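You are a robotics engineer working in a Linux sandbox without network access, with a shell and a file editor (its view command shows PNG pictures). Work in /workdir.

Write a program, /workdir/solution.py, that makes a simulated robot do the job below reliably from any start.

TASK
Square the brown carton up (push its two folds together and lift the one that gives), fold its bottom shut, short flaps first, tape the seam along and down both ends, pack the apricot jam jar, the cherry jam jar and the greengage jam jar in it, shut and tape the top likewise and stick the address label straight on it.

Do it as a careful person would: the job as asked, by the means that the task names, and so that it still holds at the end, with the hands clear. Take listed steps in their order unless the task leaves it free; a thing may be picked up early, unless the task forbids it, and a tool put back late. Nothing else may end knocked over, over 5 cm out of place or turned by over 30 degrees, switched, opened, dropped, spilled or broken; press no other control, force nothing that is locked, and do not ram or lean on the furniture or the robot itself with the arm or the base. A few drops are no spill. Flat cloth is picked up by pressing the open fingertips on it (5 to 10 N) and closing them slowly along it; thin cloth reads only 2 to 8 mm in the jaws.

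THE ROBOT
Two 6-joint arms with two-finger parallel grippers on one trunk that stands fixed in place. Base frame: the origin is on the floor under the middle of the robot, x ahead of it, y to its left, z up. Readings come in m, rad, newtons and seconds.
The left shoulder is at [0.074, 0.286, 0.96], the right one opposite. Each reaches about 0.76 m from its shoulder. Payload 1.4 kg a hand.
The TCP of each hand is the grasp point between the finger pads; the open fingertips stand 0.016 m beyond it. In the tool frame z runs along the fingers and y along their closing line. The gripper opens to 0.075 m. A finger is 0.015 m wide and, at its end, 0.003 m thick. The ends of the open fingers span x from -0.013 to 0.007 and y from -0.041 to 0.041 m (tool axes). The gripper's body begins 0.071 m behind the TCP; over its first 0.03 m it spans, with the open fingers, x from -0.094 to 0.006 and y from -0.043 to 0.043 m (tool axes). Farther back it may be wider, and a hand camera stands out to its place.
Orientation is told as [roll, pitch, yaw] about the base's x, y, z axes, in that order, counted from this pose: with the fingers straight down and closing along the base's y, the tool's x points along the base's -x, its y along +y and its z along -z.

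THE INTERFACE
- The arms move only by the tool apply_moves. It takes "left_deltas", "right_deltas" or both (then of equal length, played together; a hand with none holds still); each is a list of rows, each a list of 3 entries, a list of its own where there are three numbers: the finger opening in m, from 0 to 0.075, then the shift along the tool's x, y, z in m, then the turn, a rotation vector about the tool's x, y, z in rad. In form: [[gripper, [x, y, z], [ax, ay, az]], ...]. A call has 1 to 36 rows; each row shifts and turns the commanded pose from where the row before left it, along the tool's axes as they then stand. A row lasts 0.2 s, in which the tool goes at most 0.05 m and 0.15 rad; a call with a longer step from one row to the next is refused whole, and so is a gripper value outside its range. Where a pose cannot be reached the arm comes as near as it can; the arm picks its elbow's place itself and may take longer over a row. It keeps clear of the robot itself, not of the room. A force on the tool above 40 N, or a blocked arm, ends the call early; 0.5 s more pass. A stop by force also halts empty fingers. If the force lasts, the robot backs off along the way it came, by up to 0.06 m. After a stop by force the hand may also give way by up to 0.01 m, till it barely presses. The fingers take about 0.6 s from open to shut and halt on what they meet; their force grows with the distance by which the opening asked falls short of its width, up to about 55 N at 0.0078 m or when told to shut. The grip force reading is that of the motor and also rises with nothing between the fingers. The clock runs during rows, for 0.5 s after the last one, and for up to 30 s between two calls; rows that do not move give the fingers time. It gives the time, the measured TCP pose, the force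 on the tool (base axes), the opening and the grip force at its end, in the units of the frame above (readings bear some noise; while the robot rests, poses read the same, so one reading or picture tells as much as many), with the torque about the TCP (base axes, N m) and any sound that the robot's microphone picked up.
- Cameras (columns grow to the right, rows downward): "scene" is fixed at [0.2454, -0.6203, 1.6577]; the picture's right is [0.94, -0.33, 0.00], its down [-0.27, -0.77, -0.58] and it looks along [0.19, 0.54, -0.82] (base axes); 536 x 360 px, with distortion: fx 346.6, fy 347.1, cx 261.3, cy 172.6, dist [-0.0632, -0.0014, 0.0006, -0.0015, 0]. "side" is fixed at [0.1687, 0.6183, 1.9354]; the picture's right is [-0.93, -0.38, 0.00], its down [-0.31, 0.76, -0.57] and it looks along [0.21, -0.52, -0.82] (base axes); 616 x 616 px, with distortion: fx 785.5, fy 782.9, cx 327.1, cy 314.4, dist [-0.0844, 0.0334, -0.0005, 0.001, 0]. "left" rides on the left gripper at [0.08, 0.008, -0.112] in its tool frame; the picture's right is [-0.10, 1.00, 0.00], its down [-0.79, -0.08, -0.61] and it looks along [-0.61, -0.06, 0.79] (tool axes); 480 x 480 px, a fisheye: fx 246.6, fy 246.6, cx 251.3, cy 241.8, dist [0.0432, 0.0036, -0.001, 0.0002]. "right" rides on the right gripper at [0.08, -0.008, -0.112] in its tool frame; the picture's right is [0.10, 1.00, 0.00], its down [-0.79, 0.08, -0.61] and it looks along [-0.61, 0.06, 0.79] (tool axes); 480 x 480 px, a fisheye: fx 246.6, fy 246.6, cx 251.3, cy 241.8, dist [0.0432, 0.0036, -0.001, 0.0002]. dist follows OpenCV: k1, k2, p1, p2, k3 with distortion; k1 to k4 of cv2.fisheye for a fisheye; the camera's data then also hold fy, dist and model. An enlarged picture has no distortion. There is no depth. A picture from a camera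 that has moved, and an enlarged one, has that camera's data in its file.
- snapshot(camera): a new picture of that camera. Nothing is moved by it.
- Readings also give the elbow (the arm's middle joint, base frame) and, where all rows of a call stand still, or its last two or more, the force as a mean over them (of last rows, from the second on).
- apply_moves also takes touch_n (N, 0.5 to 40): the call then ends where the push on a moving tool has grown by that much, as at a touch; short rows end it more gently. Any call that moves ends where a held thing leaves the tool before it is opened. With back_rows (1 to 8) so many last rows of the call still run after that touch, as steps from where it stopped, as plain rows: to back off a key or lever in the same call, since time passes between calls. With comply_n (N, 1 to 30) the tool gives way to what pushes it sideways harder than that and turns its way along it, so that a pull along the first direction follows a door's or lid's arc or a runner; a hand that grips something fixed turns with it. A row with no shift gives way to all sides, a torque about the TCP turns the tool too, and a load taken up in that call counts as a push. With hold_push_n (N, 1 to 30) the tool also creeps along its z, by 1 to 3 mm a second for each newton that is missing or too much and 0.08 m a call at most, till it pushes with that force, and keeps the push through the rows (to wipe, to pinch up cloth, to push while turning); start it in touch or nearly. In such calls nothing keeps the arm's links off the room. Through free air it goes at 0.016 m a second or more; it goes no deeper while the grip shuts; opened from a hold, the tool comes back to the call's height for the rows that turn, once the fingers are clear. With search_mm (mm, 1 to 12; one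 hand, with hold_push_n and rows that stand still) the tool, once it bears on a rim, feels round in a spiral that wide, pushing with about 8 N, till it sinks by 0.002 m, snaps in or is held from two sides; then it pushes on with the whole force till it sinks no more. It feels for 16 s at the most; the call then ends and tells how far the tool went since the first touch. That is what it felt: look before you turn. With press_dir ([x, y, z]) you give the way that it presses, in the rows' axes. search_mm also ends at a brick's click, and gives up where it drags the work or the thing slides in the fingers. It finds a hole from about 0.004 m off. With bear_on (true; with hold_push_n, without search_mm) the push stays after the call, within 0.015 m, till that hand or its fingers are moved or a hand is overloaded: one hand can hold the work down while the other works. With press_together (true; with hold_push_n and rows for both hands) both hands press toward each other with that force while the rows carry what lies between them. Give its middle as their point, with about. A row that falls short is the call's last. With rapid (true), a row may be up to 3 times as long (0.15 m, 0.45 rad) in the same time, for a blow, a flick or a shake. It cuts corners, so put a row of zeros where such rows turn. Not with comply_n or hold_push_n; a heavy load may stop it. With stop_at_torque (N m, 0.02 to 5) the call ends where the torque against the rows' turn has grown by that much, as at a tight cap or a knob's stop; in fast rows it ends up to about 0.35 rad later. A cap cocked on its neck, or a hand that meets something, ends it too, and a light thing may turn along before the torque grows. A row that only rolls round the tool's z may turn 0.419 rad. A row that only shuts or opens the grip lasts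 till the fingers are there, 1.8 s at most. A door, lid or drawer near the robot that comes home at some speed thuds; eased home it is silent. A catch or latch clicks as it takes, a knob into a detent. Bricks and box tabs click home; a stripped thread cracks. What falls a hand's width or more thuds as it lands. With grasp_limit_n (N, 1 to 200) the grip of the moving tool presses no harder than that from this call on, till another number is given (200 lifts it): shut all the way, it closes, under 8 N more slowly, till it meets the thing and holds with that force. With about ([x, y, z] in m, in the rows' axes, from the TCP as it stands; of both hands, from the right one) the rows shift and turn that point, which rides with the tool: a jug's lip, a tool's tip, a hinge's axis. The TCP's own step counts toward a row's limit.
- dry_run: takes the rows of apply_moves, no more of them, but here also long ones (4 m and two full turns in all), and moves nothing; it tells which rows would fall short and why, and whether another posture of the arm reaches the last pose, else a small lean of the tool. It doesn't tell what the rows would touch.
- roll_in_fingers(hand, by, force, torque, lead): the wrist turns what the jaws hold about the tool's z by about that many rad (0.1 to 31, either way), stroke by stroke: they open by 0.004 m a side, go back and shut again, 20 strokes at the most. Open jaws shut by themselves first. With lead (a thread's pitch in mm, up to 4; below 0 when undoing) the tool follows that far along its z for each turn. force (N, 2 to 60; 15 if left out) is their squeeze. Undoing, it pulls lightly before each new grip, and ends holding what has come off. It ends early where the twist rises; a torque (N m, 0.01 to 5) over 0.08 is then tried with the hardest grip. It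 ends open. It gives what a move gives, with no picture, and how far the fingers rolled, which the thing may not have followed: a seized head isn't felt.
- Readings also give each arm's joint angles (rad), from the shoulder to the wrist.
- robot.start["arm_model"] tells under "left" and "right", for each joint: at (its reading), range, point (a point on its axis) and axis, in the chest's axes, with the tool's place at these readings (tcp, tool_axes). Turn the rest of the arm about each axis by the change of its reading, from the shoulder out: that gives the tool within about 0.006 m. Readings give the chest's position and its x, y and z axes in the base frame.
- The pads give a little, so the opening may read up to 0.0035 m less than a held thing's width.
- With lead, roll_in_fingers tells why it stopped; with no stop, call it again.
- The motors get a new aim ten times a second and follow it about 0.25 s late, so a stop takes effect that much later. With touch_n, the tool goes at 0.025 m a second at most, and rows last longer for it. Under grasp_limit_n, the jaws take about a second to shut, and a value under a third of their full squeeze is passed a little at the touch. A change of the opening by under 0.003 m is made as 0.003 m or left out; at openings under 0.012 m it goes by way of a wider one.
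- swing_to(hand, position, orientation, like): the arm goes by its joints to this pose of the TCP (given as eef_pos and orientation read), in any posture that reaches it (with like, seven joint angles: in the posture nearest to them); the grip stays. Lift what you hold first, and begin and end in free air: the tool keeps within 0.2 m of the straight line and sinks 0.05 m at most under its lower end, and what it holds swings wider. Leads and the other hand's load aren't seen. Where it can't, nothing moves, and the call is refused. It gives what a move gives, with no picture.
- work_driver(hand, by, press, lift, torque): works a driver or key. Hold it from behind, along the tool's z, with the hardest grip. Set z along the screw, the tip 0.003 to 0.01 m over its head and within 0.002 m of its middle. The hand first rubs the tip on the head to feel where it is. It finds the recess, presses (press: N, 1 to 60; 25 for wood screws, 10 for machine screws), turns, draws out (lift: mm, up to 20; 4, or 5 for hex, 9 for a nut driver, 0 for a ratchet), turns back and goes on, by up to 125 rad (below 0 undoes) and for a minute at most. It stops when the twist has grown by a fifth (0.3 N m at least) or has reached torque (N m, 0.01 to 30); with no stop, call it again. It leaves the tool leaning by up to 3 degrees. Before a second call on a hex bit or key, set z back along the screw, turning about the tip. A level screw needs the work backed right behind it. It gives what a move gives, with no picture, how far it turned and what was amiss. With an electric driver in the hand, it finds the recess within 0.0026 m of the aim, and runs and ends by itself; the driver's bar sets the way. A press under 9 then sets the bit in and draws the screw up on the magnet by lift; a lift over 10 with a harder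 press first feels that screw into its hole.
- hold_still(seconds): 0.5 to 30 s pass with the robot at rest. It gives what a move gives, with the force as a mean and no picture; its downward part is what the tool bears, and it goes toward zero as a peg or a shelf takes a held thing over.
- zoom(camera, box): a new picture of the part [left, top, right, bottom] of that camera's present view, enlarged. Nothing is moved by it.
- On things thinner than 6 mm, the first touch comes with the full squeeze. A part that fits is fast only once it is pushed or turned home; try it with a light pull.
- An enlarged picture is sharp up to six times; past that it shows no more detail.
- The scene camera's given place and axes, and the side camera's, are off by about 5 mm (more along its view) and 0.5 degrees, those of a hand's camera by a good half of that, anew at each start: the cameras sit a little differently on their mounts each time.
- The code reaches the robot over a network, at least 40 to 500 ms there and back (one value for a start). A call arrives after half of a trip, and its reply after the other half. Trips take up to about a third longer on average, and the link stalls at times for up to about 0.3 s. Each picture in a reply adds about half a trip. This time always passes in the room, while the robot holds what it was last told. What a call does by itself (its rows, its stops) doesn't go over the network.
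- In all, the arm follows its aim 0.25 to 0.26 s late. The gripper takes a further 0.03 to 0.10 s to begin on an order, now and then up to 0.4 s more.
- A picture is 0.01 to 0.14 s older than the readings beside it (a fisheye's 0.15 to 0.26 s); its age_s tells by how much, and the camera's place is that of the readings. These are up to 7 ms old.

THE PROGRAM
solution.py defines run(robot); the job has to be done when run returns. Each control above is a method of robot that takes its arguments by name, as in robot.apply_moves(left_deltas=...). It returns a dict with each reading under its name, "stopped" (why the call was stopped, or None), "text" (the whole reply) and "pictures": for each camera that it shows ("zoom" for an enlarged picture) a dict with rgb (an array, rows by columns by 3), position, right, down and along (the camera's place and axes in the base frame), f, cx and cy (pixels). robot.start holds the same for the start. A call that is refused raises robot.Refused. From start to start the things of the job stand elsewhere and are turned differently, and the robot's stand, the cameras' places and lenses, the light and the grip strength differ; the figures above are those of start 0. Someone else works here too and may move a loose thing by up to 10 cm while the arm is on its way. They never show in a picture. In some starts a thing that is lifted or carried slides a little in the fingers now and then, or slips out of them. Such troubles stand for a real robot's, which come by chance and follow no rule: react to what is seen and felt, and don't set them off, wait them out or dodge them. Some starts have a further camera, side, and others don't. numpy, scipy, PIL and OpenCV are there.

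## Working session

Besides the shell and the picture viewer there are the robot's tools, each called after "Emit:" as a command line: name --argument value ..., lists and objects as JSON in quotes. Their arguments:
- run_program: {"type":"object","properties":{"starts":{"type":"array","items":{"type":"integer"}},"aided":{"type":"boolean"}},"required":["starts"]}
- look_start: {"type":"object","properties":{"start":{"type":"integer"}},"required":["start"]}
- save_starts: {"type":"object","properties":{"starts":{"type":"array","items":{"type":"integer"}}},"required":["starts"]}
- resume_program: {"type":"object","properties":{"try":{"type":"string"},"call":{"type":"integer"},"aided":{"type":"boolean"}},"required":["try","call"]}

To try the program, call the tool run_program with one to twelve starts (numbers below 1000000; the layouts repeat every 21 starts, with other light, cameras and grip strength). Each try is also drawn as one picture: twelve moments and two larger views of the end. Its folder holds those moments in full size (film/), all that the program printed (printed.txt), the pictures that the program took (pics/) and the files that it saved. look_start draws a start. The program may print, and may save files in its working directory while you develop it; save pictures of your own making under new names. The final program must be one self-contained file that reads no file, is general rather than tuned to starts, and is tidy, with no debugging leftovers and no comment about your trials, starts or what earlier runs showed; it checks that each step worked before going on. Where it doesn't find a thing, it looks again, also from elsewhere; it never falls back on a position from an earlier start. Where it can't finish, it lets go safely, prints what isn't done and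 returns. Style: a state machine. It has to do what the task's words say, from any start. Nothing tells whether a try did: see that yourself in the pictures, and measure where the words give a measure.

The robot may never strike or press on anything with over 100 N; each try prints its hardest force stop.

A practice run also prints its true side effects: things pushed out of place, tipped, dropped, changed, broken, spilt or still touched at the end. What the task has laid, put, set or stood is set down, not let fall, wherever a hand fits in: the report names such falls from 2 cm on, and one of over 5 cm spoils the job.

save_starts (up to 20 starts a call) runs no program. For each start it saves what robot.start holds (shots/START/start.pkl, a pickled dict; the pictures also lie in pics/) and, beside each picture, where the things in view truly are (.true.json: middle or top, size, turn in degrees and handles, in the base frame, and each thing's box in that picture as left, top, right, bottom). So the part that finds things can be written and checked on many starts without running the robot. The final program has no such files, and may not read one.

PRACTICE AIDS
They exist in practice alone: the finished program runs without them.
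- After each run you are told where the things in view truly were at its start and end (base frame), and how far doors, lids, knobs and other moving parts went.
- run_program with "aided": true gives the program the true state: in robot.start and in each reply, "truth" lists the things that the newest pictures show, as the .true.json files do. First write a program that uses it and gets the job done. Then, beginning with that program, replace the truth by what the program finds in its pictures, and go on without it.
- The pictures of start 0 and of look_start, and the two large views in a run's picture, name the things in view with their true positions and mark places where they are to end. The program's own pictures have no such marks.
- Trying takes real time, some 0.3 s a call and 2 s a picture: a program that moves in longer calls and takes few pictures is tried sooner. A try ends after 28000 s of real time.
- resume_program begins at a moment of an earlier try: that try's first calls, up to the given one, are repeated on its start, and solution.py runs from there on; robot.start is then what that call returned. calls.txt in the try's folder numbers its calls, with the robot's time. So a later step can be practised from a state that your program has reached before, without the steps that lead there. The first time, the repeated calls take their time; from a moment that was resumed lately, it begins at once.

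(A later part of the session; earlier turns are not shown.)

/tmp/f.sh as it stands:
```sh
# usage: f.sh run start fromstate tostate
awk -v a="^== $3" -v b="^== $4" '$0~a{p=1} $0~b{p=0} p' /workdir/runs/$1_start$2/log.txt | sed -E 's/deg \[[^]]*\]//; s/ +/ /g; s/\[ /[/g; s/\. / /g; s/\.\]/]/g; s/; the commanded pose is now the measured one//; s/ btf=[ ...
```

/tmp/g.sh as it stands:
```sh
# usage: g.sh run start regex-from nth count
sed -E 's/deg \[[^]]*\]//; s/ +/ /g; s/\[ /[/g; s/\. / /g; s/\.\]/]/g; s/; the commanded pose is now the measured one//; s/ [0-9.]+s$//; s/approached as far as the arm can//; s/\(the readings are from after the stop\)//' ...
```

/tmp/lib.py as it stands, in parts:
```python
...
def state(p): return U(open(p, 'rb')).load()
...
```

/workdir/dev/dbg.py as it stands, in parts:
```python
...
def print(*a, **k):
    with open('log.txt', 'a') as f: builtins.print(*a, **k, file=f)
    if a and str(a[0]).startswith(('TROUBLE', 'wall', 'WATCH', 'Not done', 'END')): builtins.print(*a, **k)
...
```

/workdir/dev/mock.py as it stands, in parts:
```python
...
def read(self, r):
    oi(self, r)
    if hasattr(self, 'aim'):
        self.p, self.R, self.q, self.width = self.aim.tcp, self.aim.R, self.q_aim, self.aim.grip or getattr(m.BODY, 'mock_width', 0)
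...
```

```bash
cd /workdir; for s in 41 31 25 26; do echo "#### $s"; if [ $s = 25 ]; then /tmp/g.sh 096 $s '^== feel_top' 3 46; else /tmp/g.sh 096 $s '^== feel_top' 1 42; fi; done
```

```text
#### 41
== feel_top call 181 t=363.4
!! [182] stopped in row 9 (right hand): the arm was blocked []
level [119 13 83] true [116 9 74] 
!! [184] stopped in row 6 (right hand): the arm was blocked []
== tape_far_end call 184 t=372.5
!! [185] None ['right hand out of reach, : row 2 (row 2: the arm is stretched; short by 0.01 m and 0.035 rad)']
!! [186] stopped in row 8 (right hand): the arm was blocked []
roll 0.132 -0.046 -10 0 0 at [116 -0 -10] true [115 -8 2] F [-1 -0 -4] 
!! [187] stopped in row 9 (right hand): the arm was blocked []
roll 0.121 -0.044 -10 1 0 at [150 42 -35] true [147 37 -23] F [1 0 -3] 
!! [188] stopped in row 9 (right hand): the arm was blocked []
roll 0.117 -0.043 -10 6 0 at [131 21 -25] true [127 15 -12] F [-1 -1 -4] 
== back_off call 188 t=383.4
!! [189] None ['right hand out of reach, : row 6 (row 6: the arm is stretched; short by 0.009 m and 0.035 rad)']
== aim_gun call 191 t=388.7
 see [195] carton l 0.025 score 0.48 (0.424 0.096) yaw -27.4 skew -0.00 [88, 88, 51, 52] | err 3 -4 yaw -0.4 skew -0.00 true 87 87
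roller 0.31 -0.010 [-0 -7 -14]
== shut_flaps call 197 t=396.1
hold l p [0.326 0.152 0.902] err [-29 19 -12] F [-3.9 -0.8 26.2] w 0.0545 m 0.81
== feel_top call 201 t=404.0
!! [202] stopped in row 5 (right hand): the arm was blocked []
!! [203] stopped in row 9 (right hand): the arm was blocked []
level [91 -7 52] true [91 -13 41] 
== tape_far_end call 204 t=412.0
roll 0.132 -0.046 -10 0 0 at [161 36 27] true [159 31 34] F [1 1 -3] 
!! [207] stopped in row 4 (right hand): the arm was blocked []
roll 0.121 -0.044 -10 1 0 at [145 20 -27] true [143 14 -18] F [-0 0 -3] 
!! [208] stopped in row 10 (right hand): the arm was blocked []
roll 0.117 -0.043 -10 6 0 at [132 12 -24] true [131 7 -16] F [0 -0 -4] 
== back_off call 208 t=422.4
== aim_gun call 211 t=429.8
 see [215] carton l 0.025 score 0.45 (0.419 0.091) yaw -25.7 skew 0.01 [88, 88, 51, 52] | err 1 -5 yaw -1.7 skew -0.01 true 88 88 
roller 0.00 -0.033 [-5 3 -21]
roller 0.00 -0.033 [-5 2 -23]
== shut_flaps call 219 t=438.3
hold l p [0.257 0.17 0.881] err [-92 45 -33] F [-7.6 -0.4 15.4] w 0.0536 m 0.80
== feel_top call 223 t=446.1
!! [224] stopped in row 6 (right hand): the arm was blocked []
level [103 -4 77] true [102 -4 55] 
== tape_far_end call 226 t=453.9
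#### 31
== feel_top call 162 t=291.2
level [109 -14 3] true [112 -16 2] 
== tape_far_end call 165 t=296.9
roll 0.132 -0.046 -10 0 0 at [152 19 -55] true [153 17 -66] F [3 2 -4] 
roll 0.121 -0.044 -10 1 0 at [136 16 -48] true [138 15 -59] F [3 2 -4] 
roll 0.117 -0.043 -10 6 0 at [108 9 -44] true [116 6 -56] F [7 3 -4] 
roll 0.117 -0.026 -10 7 0 at [107 6 -27] true [114 1 -39] F [4 0 -6] rip
roll 0.117 -0.011 -10 6 0 at [107 6 -11] true [114 1 -23] F [5 0 -5] 
roll 0.111 -0.006 -10 1 0 at [111 10 -7] true [113 7 -18] F [2 2 -4] 
roll 0.109 0.018 -5 0 0 at [127 12 24] true [130 7 12] F [2 2 -3] 
roll 0.090 0.018 0 0 0 at [102 16 26] true [104 12 14] F [2 2 -4] 
roll 0.090 0.018 0 0 0 at [99 12 23] true [103 9 10] F [3 2 -4] 
roll 0.090 0.018 0 0 0 at [99 12 22] true [101 8 10] F [3 2 -3] 
roll 0.090 0.012 0 0 9 at [110 -3 -8] true [116 -6 -17] F [3 1 -3] 
roll 0.068 0.012 0 1.2 9 at [108 -1 -25] true [115 -7 -34] F [7 1 -3] 
== back_off call 178 t=314.9
== aim_gun call 181 t=321.9
 see [185] carton l 0.025 score 0.33 (0.466 -0.022) yaw -28.2 skew 0.00 [88, 88, 51, 51] | err 5 -8 yaw -0.2 skew -0.00 true 87 87
roller 0.41 -0.009 [5 -2 -5]
== shut_flaps call 187 t=326.8
hold l p [0.392 0.017 0.911] err [-6 2 -3] F [-1.8 0.6 22.3] w 0.0552 m 0.69
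== feel_top call 192 t=334.4
level [108 -18 -7] true [113 -22 -9] 
== tape_far_end call 195 t=339.9
roll 0.132 -0.046 -10 0 0 at [152 18 -55] true [154 16 -77] F [3 1 -4] 
roll 0.121 -0.044 -10 1 0 at [132 15 -49] true [136 11 -71] F [3 2 -4] 
roll 0.117 -0.043 -10 6 0 at [107 11 -44] true [113 7 -67] F [7 2 -5] 
roll 0.117 -0.026 -10 7 0 at [106 8 -26] true [113 6 -48] F [6 1 -6] rip
roll 0.117 -0.011 -10 6 0 at [106 6 -13] true [112 3 -34] F [4 -0 -6] rip
roll 0.110 -0.006 -10 1 0 at [112 8 0] true [115 5 -21] F [3 2 -4] 
roll 0.108 0.018 -5 0 0 at [128 14 27] true [130 11 5] F [3 2 -3] 
roll 0.089 0.018 0 0 0 at [106 17 25] true [109 15 4] F [3 2 -2] 
roll 0.089 0.018 0 0 0 at [106 14 24] true [110 11 3] F [3 2 -4] 
roll 0.089 0.018 0 0 0 at [110 11 22] true [110 10 0] F [3 2 -2] 
roll 0.089 0.012 0 0 9 at [107 -8 -1] true [113 -11 -20] F [3 -0 -4] 
roll 0.068 0.012 0 1.2 9 at [106 0 -15] true [115 -4 -35] F [5 -0 -2] 
== back_off call 208 t=357.4
== aim_gun call 211 t=363.9
 see [215] carton l 0.025 score 0.33 (0.469 -0.019) yaw -28.0 skew 0.00 [88, 88, 51, 51] | err 6 -5 yaw -0.0 skew -0.00 true 87 87
roller 0.43 -0.006 [2 -3 -2]
== shut_flaps call 217 t=369.0
#### 25
== feel_top call 435 t=768.5
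!! [436] stopped in row 5 (right hand): the arm was blocked []
level [88 -9 14] true [103 -19 12] 
== tape_far_end call 438 t=774.5
!! [440] stopped in row 8 (right hand): the arm was blocked []
roll 0.132 -0.046 -10 0 0 at [129 9 -72] true [144 -2 -72] F [0 0 -4] 
!! [441] stopped in row 8 (right hand): the arm was blocked []
roll 0.121 -0.044 -10 1 0 at [116 17 -60] true [133 5 -61] F [1 1 -3] 
roll 0.117 -0.043 -10 6 0 at [111 19 -53] true [131 6 -57] F [8 2 -5] rip
!! [443] stopped in row 3 (right hand): the arm was blocked []
roll 0.117 -0.026 -10 7 0 at [113 17 -40] true [131 6 -42] F [2 0 -3] snap, rip
== back_off call 443 t=786.4
!! [446] stopped in row 2 (right hand): the arm was blocked []
== aim_gun call 446 t=792.6
!! [448] stopped in row 2 (right hand): the arm was blocked []
 see [449] carton l 0.025 score 0.53 (0.480 0.016) yaw -30.9 skew -0.00 [88, 88, 52, 52] | err -12 -3 yaw 1.1 skew -0.01 true 87 8
!! [450] stopped in row 3 (right hand): the arm was blocked []
roller 0.34 -0.014 [12 -10 -6]
== shut_flaps call 451 t=798.0
hold l p [0.402 0.058 0.837] err [-11 1 -3] F [-0.5 1.4 22.6] w 0.0554 m 1.10
== feel_top call 456 t=805.6
!! [457] stopped in row 7 (right hand): the arm was blocked []
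level [85 -21 13] true [102 -29 11] 
== tape_far_end call 459 t=811.9
!! [461] stopped in row 8 (right hand): the arm was blocked []
roll 0.132 -0.046 -10 0 0 at [125 1 -72] true [139 -10 -73] F [-1 -0 -2] 
!! [462] stopped in row 8 (right hand): the arm was blocked []
roll 0.121 -0.044 -10 1 0 at [115 11 -56] true [130 1 -57] F [1 0 -4] 
!! [463] stopped in row 8 (right hand): the arm was blocked []
roll 0.117 -0.043 -10 6 0 at [113 10 -54] true [130 -0 -55] F [1 0 -3] rip
== back_off call 463 t=822.1
!! [466] stopped in row 2 (right hand): the arm was blocked []
== aim_gun call 466 t=828.3
!! [468] stopped in row 2 (right hand): the arm was blocked []
 see [469] carton l 0.025 score 0.59 (0.481 0.018) yaw -30.4 skew -0.00 [88, 88, 52, 52] | err -11 -0 yaw 0.6 skew -0.01 true 87 8
!! [470] stopped in row 3 (right hand): the arm was blocked []
roller 0.35 -0.013 [13 -11 -7]
== shut_flaps call 471 t=833.6
hold l p [0.403 0.059 0.836] err [-10 1 -4] F [0 -0.4 23.6] w 0.0557 m 1.10
== feel_top call 476 t=841.6
!! [477] stopped in row 6 (right hand): the arm was blocked []
level [81 -22 14] true [98 -33 12] 
== tape_far_end call 479 t=847.8
!! [481] stopped in row 8 (right hand): the arm was blocked []
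#### 26
== feel_top call 189 t=306.4
level [85 -21 9] true [85 -38 12] 
== tape_far_end call 192 t=311.5
roll 0.132 -0.046 -10 0 0 at [132 12 -58] true [131 -8 -60] F [3 2 -5] 
roll 0.121 -0.044 -10 1 0 at [119 16 -48] true [119 -5 -50] F [4 2 -4] 
roll 0.117 -0.043 -10 6 0 at [113 15 -47] true [119 -6 -49] F [8 2 -5] rip
roll 0.117 -0.026 -10 7 0 at [112 14 -30] true [120 -4 -33] F [7 -1 -4] rip
roll 0.117 -0.011 -10 6 0 at [113 15 -14] true [121 -4 -17] F [5 -1 -6] rip
roll 0.117 -0.006 -10 1 0 at [117 17 -5] true [119 -3 -7] F [0 -0 -5] 
roll 0.115 0.018 -5 0 0 at [121 18 22] true [121 -1 19] F [3 2 -4] 
roll 0.096 0.018 0 0 0 at [96 16 20] true [96 -3 19] F [2 2 -3] 
roll 0.096 0.012 0 0 9 at [114 18 -1] true [117 -1 1] F [3 1 0] rip
roll 0.068 0.012 0 1.2 9 at [111 -16 -52] true [116 -37 -51] F [9 0 -4] 
== back_off call 203 t=326.3
== aim_gun call 206 t=333.6
 see [210] carton l 0.025 score 0.18 (0.450 0.043) yaw -22.4 skew -0.01 [88, 88, 91, 42] | err 8 1 yaw 3.6 skew -0.02 true 90 90 9
 see [212] carton lss 0.025 score 0.29 (0.447 0.046) yaw -25.7 skew -0.02 [88, 88, 87, 89] | err 5 4 yaw 0.3 skew -0.03 true 90 90
 see [212] carton lss 0.12 score 0.29 (0.447 0.046) yaw -25.9 skew -0.02 [88, 88, 87, 89] | err 5 4 yaw 0.1 skew -0.03 true 90 90 
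roller 0.37 -0.010 [1 -17 0]
== shut_flaps call 214 t=340.9
hold l p [0.354 0.089 0.907] err [-23 9 -7] F [-2.2 0.4 25.6] w 0.0552 m 0.81
== feel_top call 218 t=347.1
level [85 -24 9] true [85 -42 12] 
== tape_far_end call 221 t=352.3
roll 0.132 -0.046 -10 0 0 at [129 8 -57] true [130 -12 -58] F [2 3 -4] 
roll 0.121 -0.044 -10 1 0 at [117 10 -47] true [120 -10 -49] F [3 2 -4] 
roll 0.117 -0.043 -10 6 0 at [113 9 -48] true [119 -11 -50] F [8 1 -4] rip
roll 0.117 -0.026 -10 7 0 at [112 10 -31] true [119 -11 -33] F [7 -0 -6] rip
roll 0.117 -0.011 -10 6 0 at [113 10 -13] true [120 -9 -16] F [6 -1 -6] rip
roll 0.117 -0.006 -10 1 0 at [116 11 -5] true [119 -10 -8] F [2 -1 -6] 
roll 0.115 0.018 -5 0 0 at [117 13 22] true [119 -6 21] F [3 2 -4] 
roll 0.096 0.018 0 0 0 at [94 9 21] true [95 -10 19] F [2 2 -3] 
roll 0.096 0.012 0 0 9 at [99 13 9] true [100 -5 12] F [1 -0 8] rip
roll 0.068 0.012 0 1.2 9 at [70 11 10] true [72 -7 12] F [1 1 6] rip
== tape_seam call 232 t=366.9
roll 0.048 0.012 0 1.2 9 at [48 10 10] true [50 -8 12] F [2 1 6] rip
roll 0.027 0.012 0 1.2 9 at [27 10 10] true [29 -8 12] F [2 1 6] rip
steady l p [0.455 0.106 0.912] err [-2 3 -2] F [1.4 2.6 18 ] w 0.0504 m 0.59
roll -0.015 0.012 16 1.2 9 at [-22 7 9] true [-20 -9 13] F [2 2 6] rip, rip
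roll -0.050 0.012 36 1.2 9 at [-54 8 9] true [-53 -9 12] F [1 1 5] rip
```

```bash
cd /workdir; ls runs/096_start41 runs/096_start41/film | head -40; /tmp/g.sh 096 41 '^== aim_gun' 1 14; grep -n spot runs/096_start*/log.txt | cut -c1-80; /tmp/g.sh 096 25 '^== fetch_gun' 2 40 | cut -c1-150
```

```text
runs/096_start41:
calls.txt
film
film.png
log.txt
pics
printed.txt
q002_survey_scene.jpg
q002_survey_scene.pkl
q003_survey_side.jpg
q003_survey_side.pkl
q005_survey_left.jpg
q005_survey_left.pkl
q006_survey_right.jpg
q006_survey_right.pkl
q008_survey_left.jpg
q008_survey_left.pkl
q009_survey_right.jpg
q009_survey_right.pkl
q011_survey_left.jpg
q011_survey_left.pkl
q012_survey_right.jpg
q012_survey_right.pkl
q014_survey_left.jpg
q014_survey_left.pkl
q015_survey_right.jpg
q015_survey_right.pkl
q017_survey_left.jpg
q017_survey_left.pkl
q018_survey_right.jpg
q018_survey_right.pkl
q021_pry_right.jpg
q021_pry_right.pkl
q022_pry_left.jpg
q022_pry_left.pkl
q026_pry_right.jpg
q026_pry_right.pkl
q027_pry_left.jpg
q027_pry_left.pkl
q028_pry_scene.jpg
== aim_gun call 166 t=337.7
 see [170] carton l 0.025 score 0.15 (0.459 0.033) yaw -23.0 skew -0.00 [88, 88, 48, 39] | err 20 -63 yaw -1.0 skew -0.01 true 86 
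 see [172] carton lss 0.025 score 0.06 (0.493 0.027) yaw -18.2 skew 0.00 [88, 88, 49, 37] | err 54 -70 yaw 3.8 skew -0.00 true 86 
 see [172] carton lss 0.12 score 0.35 (0.440 0.093) yaw -23.3 skew -0.00 [88, 88, 45, 40] | err 1 -3 yaw -1.3 skew -0.01 true 86 8
 see [176] carton l 0.025 score 0.41 (0.441 0.092) yaw -22.9 skew 0.00 [88, 88, 45, 40] | err 2 -5 yaw -0.9 skew -0.00 true 86 87 
roller 0.23 -0.007 [1 -4 -2]
== shut_flaps call 178 t=356.9
hold l p [0.35 0.129 0.907] err [-18 9 -7] F [-2.4 -1.8 24.7] w 0.0552 m 0.80
== feel_top call 181 t=363.4
!! [182] stopped in row 9 (right hand): the arm was blocked []
level [119 13 83] true [116 9 74] 
!! [184] stopped in row 6 (right hand): the arm was blocked []
== tape_far_end call 184 t=372.5
runs/096_start23/log.txt:10:spot [0.471  0.0013 0.74  ]
runs/096_start25/log.txt:10:spot [0.45   0.0124 0.74  ]
runs/096_start26/log.txt:10:spot [0.45  0.055 0.74 ]
runs/096_start27/log.txt:10:spot [ 0.45 -0.01  0.74]
runs/096_start28/log.txt:10:spot [ 0.45 -0.01  0.74]
runs/096_start29/log.txt:10:spot [0.45  0.055 0.74 ]
runs/096_start30/log.txt:10:spot [ 0.4657 -0.01    0.74  ]
runs/096_start31/log.txt:10:spot [ 0.4717 -0.01    0.74  ]
runs/096_start32/log.txt:10:spot [ 0.45 -0.01  0.74]
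runs/096_start37/log.txt:10:spot [ 0.45 -0.01  0.74]
runs/096_start39/log.txt:10:spot [ 0.45 -0.01  0.74]
runs/096_start41/log.txt:10:spot [0.48   0.0313 0.74  ]
== fetch_gun call 416 t=739.6
 see [420] tape gun r 0.025 score 0.77 (0.644 -0.200) yaw -89.5 |
shut r p [0.648 -0.2 0.766] err [3 -0 1] F [4.1 1 1.9] w 0.0219 m 0.11
== aim_gun call 425 t=753.8
 see [429] carton l 0.025 score 0.50 (0.478 0.014) yaw -30.2 skew 0.00 [88, 88, 48, 30] | err -13 -4 yaw 0.8 skew -0.00 true 87 86
roller 0.35 -0.019 [13 -9 -8]
== shut_flaps call 431 t=761.9
hold l p [0.399 0.042 0.837] err [-9 -7 -3] F [-1.9 -2.7 21.3] w 0.0545 m 1.09
== feel_top call 435 t=768.5
!! [436] stopped in row 5 (right hand): the arm was blocked []
level [88 -9 14] true [103 -19 12] 
== tape_far_end call 438 t=774.5
!! [440] stopped in row 8 (right hand): the arm was blocked []
roll 0.132 -0.046 -10 0 0 at [129 9 -72] true [144 -2 -72] F [0 0 -4] 
!! [441] stopped in row 8 (right hand): the arm was blocked []
roll 0.121 -0.044 -10 1 0 at [116 17 -60] true [133 5 -61] F [1 1 -3] 
roll 0.117 -0.043 -10 6 0 at [111 19 -53] true [131 6 -57] F [8 2 -5] rip
!! [443] stopped in row 3 (right hand): the arm was blocked []
roll 0.117 -0.026 -10 7 0 at [113 17 -40] true [131 6 -42] F [2 0 -3] snap, rip
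== back_off call 443 t=786.4
!! [446] stopped in row 2 (right hand): the arm was blocked []
== aim_gun call 446 t=792.6
!! [448] stopped in row 2 (right hand): the arm was blocked []
 see [449] carton l 0.025 score 0.53 (0.480 0.016) yaw -30.9 skew -0.00 [88, 88, 52, 52] | err -12 -3 yaw 1.1 skew -0.01 true 87 8
!! [450] stopped in row 3 (right hand): the arm was blocked []
roller 0.34 -0.014 [12 -10 -6]
== shut_flaps call 451 t=798.0
hold l p [0.402 0.058 0.837] err [-11 1 -3] F [-0.5 1.4 22.6] w 0.0554 m 1.10
== feel_top call 456 t=805.6
!! [457] stopped in row 7 (right hand): the arm was blocked []
level [85 -21 13] true [102 -29 11] 
== tape_far_end call 459 t=811.9
!! [461] stopped in row 8 (right hand): the arm was blocked []
roll 0.132 -0.046 -10 0 0 at [125 1 -72] true [139 -10 -73] F [-1 -0 -2] 
!! [462] stopped in row 8 (right hand): the arm was blocked []
roll 0.121 -0.044 -10 1 0 at [115 11 -56] true [130 1 -57] F [1 0 -4] 
!! [463] stopped in row 8 (right hand): the arm was blocked []
roll 0.117 -0.043 -10 6 0 at [113 10 -54] true [130 -0 -55] F [1 0 -3] rip
```

```bash
cd /workdir; cat /tmp/lib.py; cat /tmp/e2.py; cat dev/col.py; sed -n 1,135p dev/kin.py | grep -n "def \|^[A-Z]" 
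```

```text
import sys, types, pickle, io, glob, re, numpy as np
m = types.ModuleType('solution'); sys.modules['solution'] = m
exec(compile(open('/workdir/solution.py').read(), 'solution.py', 'exec'), m.__dict__)
exec(open('/workdir/dev/col.py').read(), m.__dict__)
globals().update({k: v for k, v in m.__dict__.items() if k not in ('print', '__name__')})
class U(pickle.Unpickler):
    def find_class(s, mod, n): return m.__dict__[n] if n in m.__dict__ and not mod.startswith('numpy') else super().find_class(mod, n)
def state(p): return U(open(p, 'rb')).load()
np.set_printoptions(precision=3, suppress=True, linewidth=170)
src = open('/tmp/e.py').read(); exec(src[:src.index('for st in range(21)')])
def gap(l, a):
    n1, P1, r1 = hand_spheres('left', l.tcp, l.R, .05); n2, P2, r2 = hand_spheres('right', a.tcp, a.R, .022, True)
    D = np.linalg.norm(P1[:, None] - P2[None], axis=2) - r1[:, None] - r2[None]; i, j = np.unravel_index(D.argmin(), D.shape)
    return '%3.0f%s' % (D[i, j] * 1e3, n1[i][:2] + n2[j][:2])
for x, y, yaw in (.445, .047, -28), (.441, .055, -25), (.45, .055, -26), (.465, .055, -26), (.45, .02, -30), (.45, -.01, -30):
  for seam in .174, .1:
    b = Box((x, y), rad(yaw), seam); L0, L1, L2 = steady(b, .055, 0), steady(b, .06, .02), steady(b, .09, .05).but(b.e * -.03)
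    old = [(L0, roller(b, -.12, -.046, 54)), (L0, roller(b, -.12, -.046, 32)), (L0, roller(b, -.12, -.046, 22)), (L0, roller(b, -.135, -.05, 28)), (L1, roller(b, -.14, .04, 15)), (L2, roller(b, -.1, .06, 0).but(-b.w * .05))]
    new = [(L0, roller(b, -.135, -.04, 30).but(-b.w * .015)), (L0, roller(b, -.14, .035, 30).but(-b.w * .045)), (L2, roller(b, -.09, .06, 10).but(-b.w * .07))]
    print(x, y, yaw, seam, *(gap(*p) for p in old), '| new', *(gap(*p) + '/%.2f' % margin('right', p[1].tcp, p[1].R) for p in new))
"""Offline clearance model: hands as spheres, things as boxes."""
def hand_spheres(hand, p, R, g, gun=False):
    out = []
    for z in np.linspace(.014, -.066, 9):
        k = (.016 - z) / .082; th = .003 + .021 * k
        lo = np.interp(-z, [-.016, .045, .065], [-.012, -.045, -.09])
        for x in np.linspace(lo + th/2 if lo + th < .005 else -.004, .005 - min(th/2, .009), 4):
            for s in (-1, 1): out.append(('finger', vec(x, s * (g/2 + th/2), z), th/2 + .0005))
    for x in np.linspace(-.08, -.008, 4):
        for y in (-.029, 0, .029): out.append(('body', vec(x, y, -.086), .016))
    for z in (-.115, -.14, -.167): out.append(('motor', vec(-.044, 0, z), .032))
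    for x in (0, .02, .04, .06): out.append(('stick', vec(x, 0, -.115), .006))
    out.append(('camera', vec(.08, 0, -.112), .014))
    if gun:
        for u in np.linspace(-.09, .02, 6): out.append(('handle', vec(u, 0, -.004), .016))
        for a in np.arange(8) * .785: out.append(('roll', vec(.0905 + .034*math.cos(a), -.0257 + .034*math.sin(a), -.004), .026))
        out.append(('blade', vec(.18, .012, -.004), .008))
    out = [(n, p + R @ c, r) for n, c, r in out]
    sh, el, j4, w = fk(hand, ik(hand, p, R)[0])[2]
    for n, a, b, r in ('wrist', j4, w, .036), ('fore', el, j4, .033), ('upper', sh, el, .038):
        for t in np.linspace(0, 1, 3 if n == 'wrist' else 8): out.append((n, a + (b - a) * t, r))
    return [o[0] for o in out], np.array([o[1] for o in out]), np.array([o[2] for o in out])
def box_dist(P, c, Q, half):
    q = np.abs((P - c) @ Q) - half
11:def vec(*a): return np.array(a, float)
12:def unit(v):
14:def norm(v): return float(np.linalg.norm(v))
15:def rotv(v): return Rot.from_rotvec(v).as_matrix()
16:def logr(R): return Rot.from_matrix(R).as_rotvec()
17:def rx(a): return rotv([a, 0, 0])
18:def ry(a): return rotv([0, a, 0])
19:def rz(a): return rotv([0, 0, a])
22:X, Y, Z = np.eye(3)
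23:DOWN = np.diag([-1., 1, -1])
24:def from_rpy(o): return Rot.from_euler('xyz', o).as_matrix() @ DOWN
25:def to_rpy(R): return Rot.from_matrix(R @ DOWN).as_euler('xyz')
26:def frame(z, x=None, y=None):
34:BASE = {'left': vec(.06, .3, .96), 'right': vec(.06, -.3, .96)}
35:LO = vec(-2.58, -1.535, .035, -1.535, .035, -2.059)
36:HI = vec(3.01, 2.059, 3.054, 1.535, 3.106, 2.059)
37:UP, FORE, BEND, L4, L5, OFF = .264, .2523, .2403, .074, .167, .044
38:ZEROS = {'left': np.zeros(6), 'right': np.zeros(6)}
39:def ik(hand, p, R):
57:HAND_BALLS = np.array([[-.08, -.029, -.086, .022], [-.08, .029, -.086, .022], [-.008, -.029, -.086, .022], [-.008, .029, -.086, .022],
60:def trunk_gap(p, R):
65:def margin(hand, p, R):
68:ARM_BALLS = np.array([
73:def arm_gap(left, right):
85:def fk(hand, q):
99:def twists(hand, q, point):
106:def fisheye(angle, k):
111:def project(picture, points):
127:def rays_of(picture, pixels):
```

```bash
cd /workdir; ls runs/096_start25/film; grep -n "^ *\(43[4-9]\|44[0-9]\) " runs/096_start25/calls.txt | cut -c1-200 | head -20; ls runs/096_start25/*.pkl | grep state | tail -20 | tr '\n' ' '; python3 - <<'E'
exec(open('/tmp/lib.py').read())
for f in sorted(glob.glob('/workdir/runs/096_start25/state_*.pkl'), key=lambda s:int(re.findall(r'(\d+)\.pkl',s)[0])):
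    n=int(re.findall(r'(\d+)\.pkl',f)[0])
    if n<330: continue
    s=state(f)
    d = s if isinstance(s,dict) else s
    try:
        job = d['job'] if isinstance(d,dict) and 'job' in d else d
        if isinstance(job,tuple): job=[x for x in job if isinstance(x,dict)][0]
        arms = job['arms'] if isinstance(job,dict) else job.arms
        print(n, arms['right'].trim, arms['right'].q, arms['left'].trim)
    except Exception as e: print(n, type(s), e, [type(x) for x in s] if isinstance(s,tuple) else list(s)[:20]); break
E
```

```text
00_0s.png
01_53s.png
02_96s.png
03_147s.png
04_220s.png
05_329s.png
06_414s.png
07_509s.png
08_616s.png
09_714s.png
10_836s.png
11_989s.png
434:434 767.2 s apply_moves
435:435 768.5 s apply_moves
436:436 770.6 s apply_moves
437:437 772.3 s apply_moves
438:438 774.5 s apply_moves
439:439 776.7 s apply_moves
440:440 779.5 s apply_moves
441:441 782.2 s apply_moves
442:442 784.5 s apply_moves
443:443 786.4 s apply_moves
444:444 789.0 s apply_moves
445:445 790.9 s apply_moves
446:446 792.6 s apply_moves
447:447 794.2 s apply_moves
448:448 795.7 s apply_moves
449:449 795.9 s snapshot
runs/096_start25/state_483.pkl runs/096_start25/state_486.pkl runs/096_start25/state_491.pkl runs/096_start25/state_496.pkl runs/096_start25/state_499.pkl runs/096_start25/state_503.pkl runs/096_start25/state_506.pkl runs/096_start25/state_511.pkl runs/096_start25/state_515.pkl runs/096_start25/state_518.pkl runs/096_start25/state_522.pkl runs/096_start25/state_525.pkl runs/096_start25/state_531.pkl runs/096_start25/state_534.pkl runs/096_start25/state_537.pkl runs/096_start25/state_543.pkl runs/096_start25/state_546.pkl runs/096_start25/state_56.pkl runs/096_start25/state_73.pkl runs/096_start25/state_91.pkl 345 [ 0.001  0.028 -0.033  0.036 -0.006 -0.007] [ 0.446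  0.203  1.704  0.636  1.276 -0.466] [-0.009 -0.01   0.004 -0.021 -0.003  0.005]
360 [ 0.002  0.028 -0.031  0.032 -0.001 -0.004] [ 0.427  0.194  1.719  0.644  1.258 -0.488] [-0.009 -0.01   0.004 -0.021 -0.003  0.005]
375 [ 0.002  0.032 -0.038  0.038  0.     0.001] [ 0.429  0.208  1.706  0.64   1.266 -0.471] [-0.009 -0.01   0.004 -0.021 -0.003  0.005]
386 [-0.002  0.018 -0.038  0.03  -0.003  0.001] [ 0.622  0.761  1.317  0.544  1.446 -0.312] [-0.001 -0.01   0.004 -0.01  -0.008 -0.004]
402 [-0.002  0.018 -0.038  0.03  -0.003  0.001] [ 0.417  0.247  1.62   0.685  1.262 -0.485] [-0.001 -0.01   0.004 -0.01  -0.008 -0.004]
416 [-0.002  0.018 -0.038  0.03  -0.003  0.001] [ 0.415  0.242  1.635  0.661  1.25  -0.494] [-0.004 -0.007  0.008 -0.007 -0.005 -0.007]
425 [-0.002  0.03  -0.005  0.037 -0.008 -0.002] [ 0.279  0.897  0.71   1.043  1.689 -1.29 ] [-0.004 -0.007  0.008 -0.007 -0.005 -0.007]
431 [-0.006  0.047 -0.046  0.058 -0.004 -0.018] [ 0.119  0.764  1.137 -0.393  0.674  0.222] [ 0.001  0.002 -0.014  0.012 -0.006 -0.007]
435 [-0.006  0.047 -0.046  0.058 -0.004 -0.018] [ 0.123  0.765  1.139 -0.397  0.677  0.223] [ 0.001  0.002 -0.005  0.     0.004 -0.007]
438 [-0.006  0.047 -0.046  0.058 -0.004 -0.018] [ 0.195  0.72   1.246 -0.442  0.743  0.115] [ 0.001  0.002 -0.005  0.     0.004 -0.007]
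443 [-0.006  0.047 -0.046  0.058 -0.004 -0.018] [ 0.191  0.87   1.274 -0.561  0.74   0.215] [ 0.001  0.002 -0.005  0.     0.004 -0.007]
446 [-0.006  0.047 -0.046  0.058 -0.004 -0.018] [ 0.141  0.92   0.807 -0.143  0.681  0.22 ] [ 0.001  0.002 -0.005  0.     0.004 -0.007]
451 [-0.006  0.011  0.011  0.024 -0.004 -0.018] [ 0.129  0.784  1.146 -0.355  0.686  0.221] [ 0.004 -0.007  0.004  0.     0.001 -0.   ]
456 [-0.006  0.011  0.011  0.024 -0.004 -0.018] [ 0.13   0.785  1.15  -0.342  0.686  0.22 ] [ 0.004 -0.007  0.    -0.002 -0.002  0.001]
459 [-0.006  0.011  0.011  0.024 -0.004 -0.018] [ 0.191  0.664  1.344 -0.488  0.754  0.114] [ 0.004 -0.007  0.    -0.002 -0.002  0.001]
463 [-0.006  0.011  0.011  0.024 -0.004 -0.018] [ 0.187  0.849  1.374 -0.653  0.755  0.204] [ 0.004 -0.007  0.    -0.002 -0.002  0.001]
466 [-0.006  0.011  0.011  0.024 -0.004 -0.018] [ 0.134  0.86   0.894 -0.169  0.692  0.221] [ 0.004 -0.007  0.    -0.002 -0.002  0.001]
471 [-0.002  0.     0.005  0.034 -0.004 -0.015] [ 0.137  0.759  1.166 -0.364  0.683  0.22 ] [ 0.002 -0.007  0.     0.003 -0.006 -0.001]
476 [-0.002  0.     0.005  0.034 -0.004 -0.015] [ 0.138  0.76   1.172 -0.352  0.687  0.22 ] [ 0.002 -0.003 -0.004  0.002 -0.01  -0.001]
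479 [-0.002  0.     0.005  0.034 -0.004 -0.015] [ 0.196  0.665  1.309 -0.479  0.736  0.119] [ 0.002 -0.003 -0.004  0.002 -0.01  -0.001]
483 [-0.002  0.     0.005  0.034 -0.004 -0.015] [ 0.192  0.845  1.367 -0.65   0.756  0.202] [ 0.002 -0.003 -0.004  0.002 -0.01  -0.001]
486 [-0.002  0.     0.005  0.034 -0.004 -0.015] [ 0.14   0.834  0.858 -0.182  0.681  0.226] [ 0.002 -0.003 -0.004  0.002 -0.01  -0.001]
491 [-0.002 -0.007  0.001  0.023  0.009 -0.024] [ 0.131  0.752  1.168 -0.373  0.703  0.202] [ 0.005 -0.013 -0.017  0.007 -0.001  0.002]
496 [-0.002 -0.007  0.001  0.023  0.009 -0.024] [ 0.131  0.753  1.171 -0.363  0.705  0.202] [ 0.001 -0.001  0.002 -0.001 -0.004  0.002]
499 [-0.002 -0.007  0.001  0.023  0.009 -0.024] [ 0.199  0.64   1.329 -0.51   0.764  0.108] [ 0.001 -0.001  0.002 -0.001 -0.004  0.002]
503 [-0.002 -0.007  0.001  0.023  0.009 -0.024] [ 0.184  0.831  1.399 -0.676  0.748  0.201] [ 0.001 -0.001  0.002 -0.001 -0.004  0.002]
506 [-0.002 -0.007  0.001  0.023  0.009 -0.024] [ 0.139  0.817  0.876 -0.206  0.7    0.223] [ 0.001 -0.001  0.002 -0.001 -0.004  0.002]
511 [-0.011 -0.013  0.01   0.013  0.009 -0.026] [ 0.13   0.746  1.136 -0.407  0.698  0.199] [-0.002 -0.021  0.002  0.003 -0.008 -0.004]
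515 [-0.011 -0.013  0.01   0.013  0.009 -0.026] [ 0.13   0.747  1.133 -0.409  0.694  0.198] [ 0.    -0.021  0.002 -0.004 -0.008 -0.004]
518 [-0.011 -0.013  0.01   0.013  0.009 -0.026] [ 0.189  0.652  1.308 -0.503  0.756  0.113] [ 0.    -0.021  0.002 -0.004 -0.008 -0.004]
522 [-0.011 -0.013  0.01   0.013  0.009 -0.026] [ 0.194  0.837  1.378 -0.678  0.762  0.213] [ 0.    -0.021  0.002 -0.004 -0.008 -0.004]
525 [-0.011 -0.013  0.01   0.013  0.009 -0.026] [ 0.136  0.836  0.825 -0.187  0.696  0.218] [ 0.    -0.021  0.002 -0.004 -0.008 -0.004]
531 [-0.003 -0.006  0.01   0.02   0.009 -0.026] [ 0.134  0.761  1.149 -0.354  0.683  0.222] [ 0.    -0.004 -0.005  0.008 -0.005  0.002]
534 [-0.003 -0.006  0.01   0.02   0.009 -0.026] [ 0.134  0.763  1.151 -0.346  0.684  0.222] [ 0.    -0.004 -0.005  0.008 -0.005  0.002]
537 [-0.003 -0.006  0.01   0.02   0.009 -0.026] [ 0.192  0.647  1.336 -0.499  0.757  0.105] [ 0.    -0.004 -0.005  0.008 -0.005  0.002]
543 [-0.003 -0.006  0.01   0.02   0.009 -0.026] [ 0.185  0.782  1.349 -0.573  0.748  0.205] [ 0.    -0.004 -0.005  0.008 -0.005  0.002]
546 [-0.003 -0.006  0.01   0.02   0.009 -0.026] [ 0.138  0.819  0.863 -0.192  0.694  0.215] [ 0.    -0.004 -0.005  0.008 -0.005  0.002]
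```

```bash
cd /workdir; /tmp/f.sh 096 41 fold_left aim_gun | head -60 | cut -c1-160
```

```text
== fold_left call 113 t=228.2
 see [117] carton lss 0.025 score 0.31 (0.476 0.034) yaw -19.9 skew 0.01 [98, 107, 0, -1] | err -2 -2 yaw -1.9 skew -0.03 true 90 89 -1 -2
shut l p [0.429 0.132 0.948] err [-2 0 -8] F [-1.9 0.1 0.1] w 0.0025 m 0.40
 bbf=0 fbf=-2 ftf=-0 lbf=90 lw=87 rbf=90 rtf=1 rw=87 [0.473, 0.038, 0.906] -19.0 tilt 90
36 l p [0.42 0.11 0.939] err [-2 2 -8] F [-3.4 1.7 4.9] w 0.0028 m 0.43
 bbf=36 fbf=-2 ftf=-0 lbf=90 ltf=-1 lw=87 rbf=90 rw=87 [0.473, 0.038, 0.906] -19.0 tilt 90
72 l p [0.415 0.096 0.921] err [-1 4 -5] F [-0.9 1.8 4.9] w 0.0028 m 0.20
 bbf=72 fbf=-1 ftf=0 lbf=88 ltf=-1 lw=87 rbf=89 rw=87 [0.473, 0.037, 0.906] -19.0 tilt 90
on it r p [0.495 0.054 0.932] err [-1 -4 0] F [-1 -0.7 3.6] w 0.0745 m 0.10
 bbf=73 fbf=-1 lbf=88 ltf=-1 lw=87 rbf=89 rtf=1 rw=87 [0.473, 0.036, 0.906] -20.0 tilt 90
flat r p [0.497 0.059 0.915] err [1 1 1] F [-0.4 -1.4 10.4] w 0.0745 m 0.12
 bbf=90 fbf=-1 ftf=1 lbf=90 lw=87 rbf=90 rtf=1 rw=87 [0.473, 0.036, 0.906] -20.0 tilt 90
 let go bbf=48 fbf=-1 ftf=0 lbf=85 ltf=-1 lw=88 rbf=89 rw=88 [0.473, 0.036, 0.906] -20.0 tilt 90
== crease_long call 131 t=268.4
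 see [135] carton lss 0.025 score 0.26 (0.471 0.032) yaw -19.6 skew 0.02 [88, 88, 56, -1] | err -4 -3 yaw 0.4 skew -0.02 true 85 89 48 -1
 see [135] carton lss 0.025 score 0.26 (0.471 0.032) yaw -19.6 skew 0.02 [88, 88, 56, -1] | err -4 -3 yaw 0.4 skew -0.02 true 85 89 48 -1
 see [135] carton lss 0.12 score 0.26 (0.471 0.032) yaw -19.3 skew 0.02 [88, 88, 56, -1] | err -4 -3 yaw 0.7 skew -0.02 true 85 89 48 -1
shut l p [0.364 -0.014 0.954] err [-2 -1 -2] F [-0.6 1.4 0.3] w 0.0025 m 0.57
 bbf=48 fbf=-2 ftf=0 lbf=85 ltf=-1 lw=88 rbf=89 rtf=1 rw=88 None None tilt 90
36 l p [0.374 0.012 0.945] err [-1 -1 -3] F [-0.8 0.7 7 ] w 0.0025 m 0.44
 bbf=46 fbf=34 ftf=1 lbf=86 ltf=-1 lw=89 rbf=87 rtf=1 rw=89 None None tilt 90
72 l p [0.38 0.027 0.923] err [0 -1 -3] F [0.6 -0.8 4.9] w 0.0025 m 0.11
 bbf=46 fbf=71 ftf=1 lbf=89 ltf=-1 lw=90 rbf=88 rtf=1 rw=90 None None tilt 90
 let go bbf=46 fbf=40 ftf=1 lbf=86 ltf=-1 lw=90 rbf=86 rtf=1 rw=90 None None tilt 90
== fetch_gun call 145 t=299.9
 see [149] tape gun r 0.025 score 0.84 (0.700 -0.146) yaw -92.0 |
shut r p [0.703 -0.144 0.77 ] err [3 3 5] F [-4.2 -0.6 3.6] w 0.0382 m 0.08
swung r p [0.68 -0.144 0.772] err [11 -1 7] F [2.7 0.9 2.2] w 0.0382 m 0.42
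!! [155] None ["right hand out of reach, : row 1 (row 1: the arm can't take that pose from this posture; short by 0.0 m and 0.052 rad)"]
== fetch_gun call 156 t=320.4
 see [160] tape gun r 0.025 score 0.88 (0.673 -0.149) yaw -82.7 |
shut r p [0.673 -0.149 0.77 ] err [-0 -0 5] F [-3.2 -2.2 2.1] w 0.0345 m 0.09
swung r p [0.66 -0.151 0.772] err [19 -0 7] F [3.8 0.7 2 ] w 0.0219 m 0.41
```

View /workdir/runs/096_start25/film/10_836s.png

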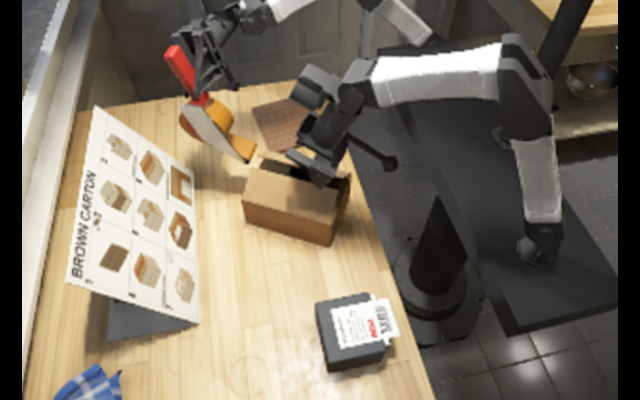

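```bash
cd /workdir; grep -n '!!' runs/096_start25/log.txt | head -8 | cut -c1-260; grep -c blocked runs/09[46]_start*/log.txt | tr '\n' ' '; grep -h calibration runs/096_start*/log.txt | cut -c1-200; sed -n 1,60p dev/dbg.py | grep -n "def call" -A22
```

```text
115:!! [145] stopped in row 2 (right hand): the arm was blocked; the commanded pose is now the measured one []
122:!! [154] stopped in row 5 (right hand): the arm was blocked; the commanded pose is now the measured one []
125:!! [158] stopped in row 8 (right hand): the arm was blocked; the commanded pose is now the measured one []
127:!! [159] stopped in row 9 (right hand): the arm was blocked; the commanded pose is now the measured one []
131:!! [162] stopped in row 3 (right hand): the arm was blocked; the commanded pose is now the measured one []
148:!! [186] stopped in row 3 (right hand): the arm was blocked; the commanded pose is now the measured one []
150:!! [187] stopped in row 9 (right hand): the arm was blocked; the commanded pose is now the measured one []
152:!! [188] stopped in row 8 (right hand): the arm was blocked; the commanded pose is now the measured one []
runs/094_start0/log.txt:0 runs/094_start10/log.txt:0 runs/094_start12/log.txt:0 runs/094_start15/log.txt:0 runs/094_start16/log.txt:4 runs/094_start18/log.txt:0 runs/094_start2/log.txt:0 runs/094_start4/log.txt:39 runs/094_start5/log.txt:0 runs/094_start7/log.txt:6 runs/094_start8/log.txt:0 runs/094_start9/log.txt:0 runs/096_start23/log.txt:0 runs/096_start25/log.txt:44 runs/096_start26/log.txt:4 runs/096_start27/log.txt:1 runs/096_start28/log.txt:1 runs/096_start29/log.txt:1 runs/096_start30/log.txt:0 runs/096_start31/log.txt:4 runs/096_start32/log.txt:0 runs/096_start37/log.txt:13 runs/096_start39/log.txt:0 runs/096_start41/log.txt:33 calibration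 {'left': [-22.0, 2.0, 3.0, -3.0, -28.0, -10.0], 'right': [3.0, -1.0, 1.0, -48.0, -15.0, 30.0]} {'left': 1247, 'right': 930, 'scene': 132, 'side': 237}
calibration {'left': [-7.0, 3.0, 3.0, 96.0, 7.0, 36.0], 'right': [-6.0, 4.0, 4.0, 70.0, -22.0, -48.0]} {'left': 839, 'right': 767, 'scene': 133, 'side': 143}
calibration {'left': [-32.0, 4.0, 4.0, 30.0, -29.0, 4.0], 'right': [13.0, 2.0, -2.0, -27.0, 5.0, 29.0]} {'left': 910, 'right': 1172, 'scene': 167, 'side': 150}
calibration {'left': [-13.0, 4.0, 2.0, 47.0, -40.0, -67.0], 'right': [-3.0, 2.0, 5.0, 23.0, -9.0, -20.0]} {'left': 961, 'right': 1105, 'scene': 109, 'side': 39}
calibration {'left': [9.0, 4.0, 0.0, 27.0, 14.0, -35.0], 'right': [-13.0, 4.0, 2.0, 56.0, -13.0, -23.0]} {'left': 975, 'right': 852, 'scene': 58, 'side': 143}
calibration {'left': [3.0, 7.0, 1.0, -31.0, -8.0, 18.0], 'right': [-13.0, 2.0, 3.0, -18.0, -8.0, -5.0]} {'left': 1150, 'right': 889, 'scene': 98, 'side': 165}
calibration {'left': [-27.0, 1.0, 6.0, -3.0, -46.0, 41.0], 'right': [-1.0, 2.0, 1.0, -26.0, -7.0, 62.0]} {'left': 1186, 'right': 920, 'scene': 107, 'side': 40}
calibration {'left': [-5.0, 1.0, 5.0, -13.0, -36.0, 8.0], 'right': [-8.0, 5.0, 2.0, 40.0, 18.0, 3.0]} {'left': 720, 'right': 964, 'scene': 161, 'side': 50}
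calibration {'left': [4.0, -0.0, -0.0, -14.0, 29.0, 27.0], 'right': [12.0, -0.0, 0.0, -30.0, 22.0, -6.0]} {'left': 1168, 'right': 1240, 'scene': 161, 'side': 73}
calibration {'left': [8.0, 3.0, -1.0, 35.0, 15.0, -4.0], 'right': [-4.0, 1.0, 5.0, 52.0, -3.0, -38.0]} {'left': 1247, 'right': 1151, 'scene': 142, 'side': 246}
calibration {'left': [-11.0, 1.0, 2.0, 52.0, 37.0, -1.0], 'right': [19.0, 4.0, 3.0, -16.0, -1.0, -12.0]} {'left': 990, 'right': 1083, 'scene': 226, 'side': 258}
calibration {'left': [10.0, 0.0, 3.0, -12.0, -1.0, -6.0], 'right': [-28.0, 4.0, -1.0, 47.0, -43.0, 12.0]} {'left': 1130, 'right': 1091, 'scene': 185, 'side': 193}
28:    def call(self, name, **args):
29-        r = Job.call(self, name, **args); self.n += 1; self.last = r
30-        if r.get('clock') is not None: self.clock = r['clock']
31-        if r.get('truth'): self.T = {t['name'].replace('brown carton ', ''): t for t in r['truth']}; self.TT = {**self.TT, **self.T}
32-        if name == 'snapshot': self.fresh = {**(self.fresh if self.was == name else {}), **self.T}
33-        self.was = name
34-        odd = [l for l in r['text'].split('\n') if not l.startswith(('stop', 'clock', 'left_', 'right_', 'chest', 'left joints', 'right joints', 'picture', 'zoom', 'heard' if QUIET else 'zoom'))]
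35-        if name != 'snapshot' and (odd or r['stopped']): print(f'!! [{self.n}]', r['stopped'], [o[:200] for o in odd])
36-        if name != 'snapshot' and 'thud' in r['text']: print(f'!! [{self.n}] thud')
37-        return r
38-    def move(self, *a, **k):
39-        why = Job.move(self, *a, **k)
40-        if MOCK: self.heard = 'heard: snap, rip' if __import__('os').environ.get('SNAP') else 'heard: rip'
41-        return why
42-    def rolled_to(self):
43-        p = Job.rolled_to(self)
44-        if MOCK and self.state == 'tape_near_end' and p[0] < -.112: p[2] -= .025
45-        return p
46-    def mark(self, tag=''):
47-        d = {k: v for k, v in self.__dict__.items() if k not in ('robot', 'last')}; d['zeros'] = ZEROS
48-        pickle.dump(d, open(f'state_{self.n}.pkl', 'wb')); print(f'== {tag} call {self.n} t={self.clock}')
49-    def show(self, tag, *hs):
50-        for h in hs or HANDS:
```

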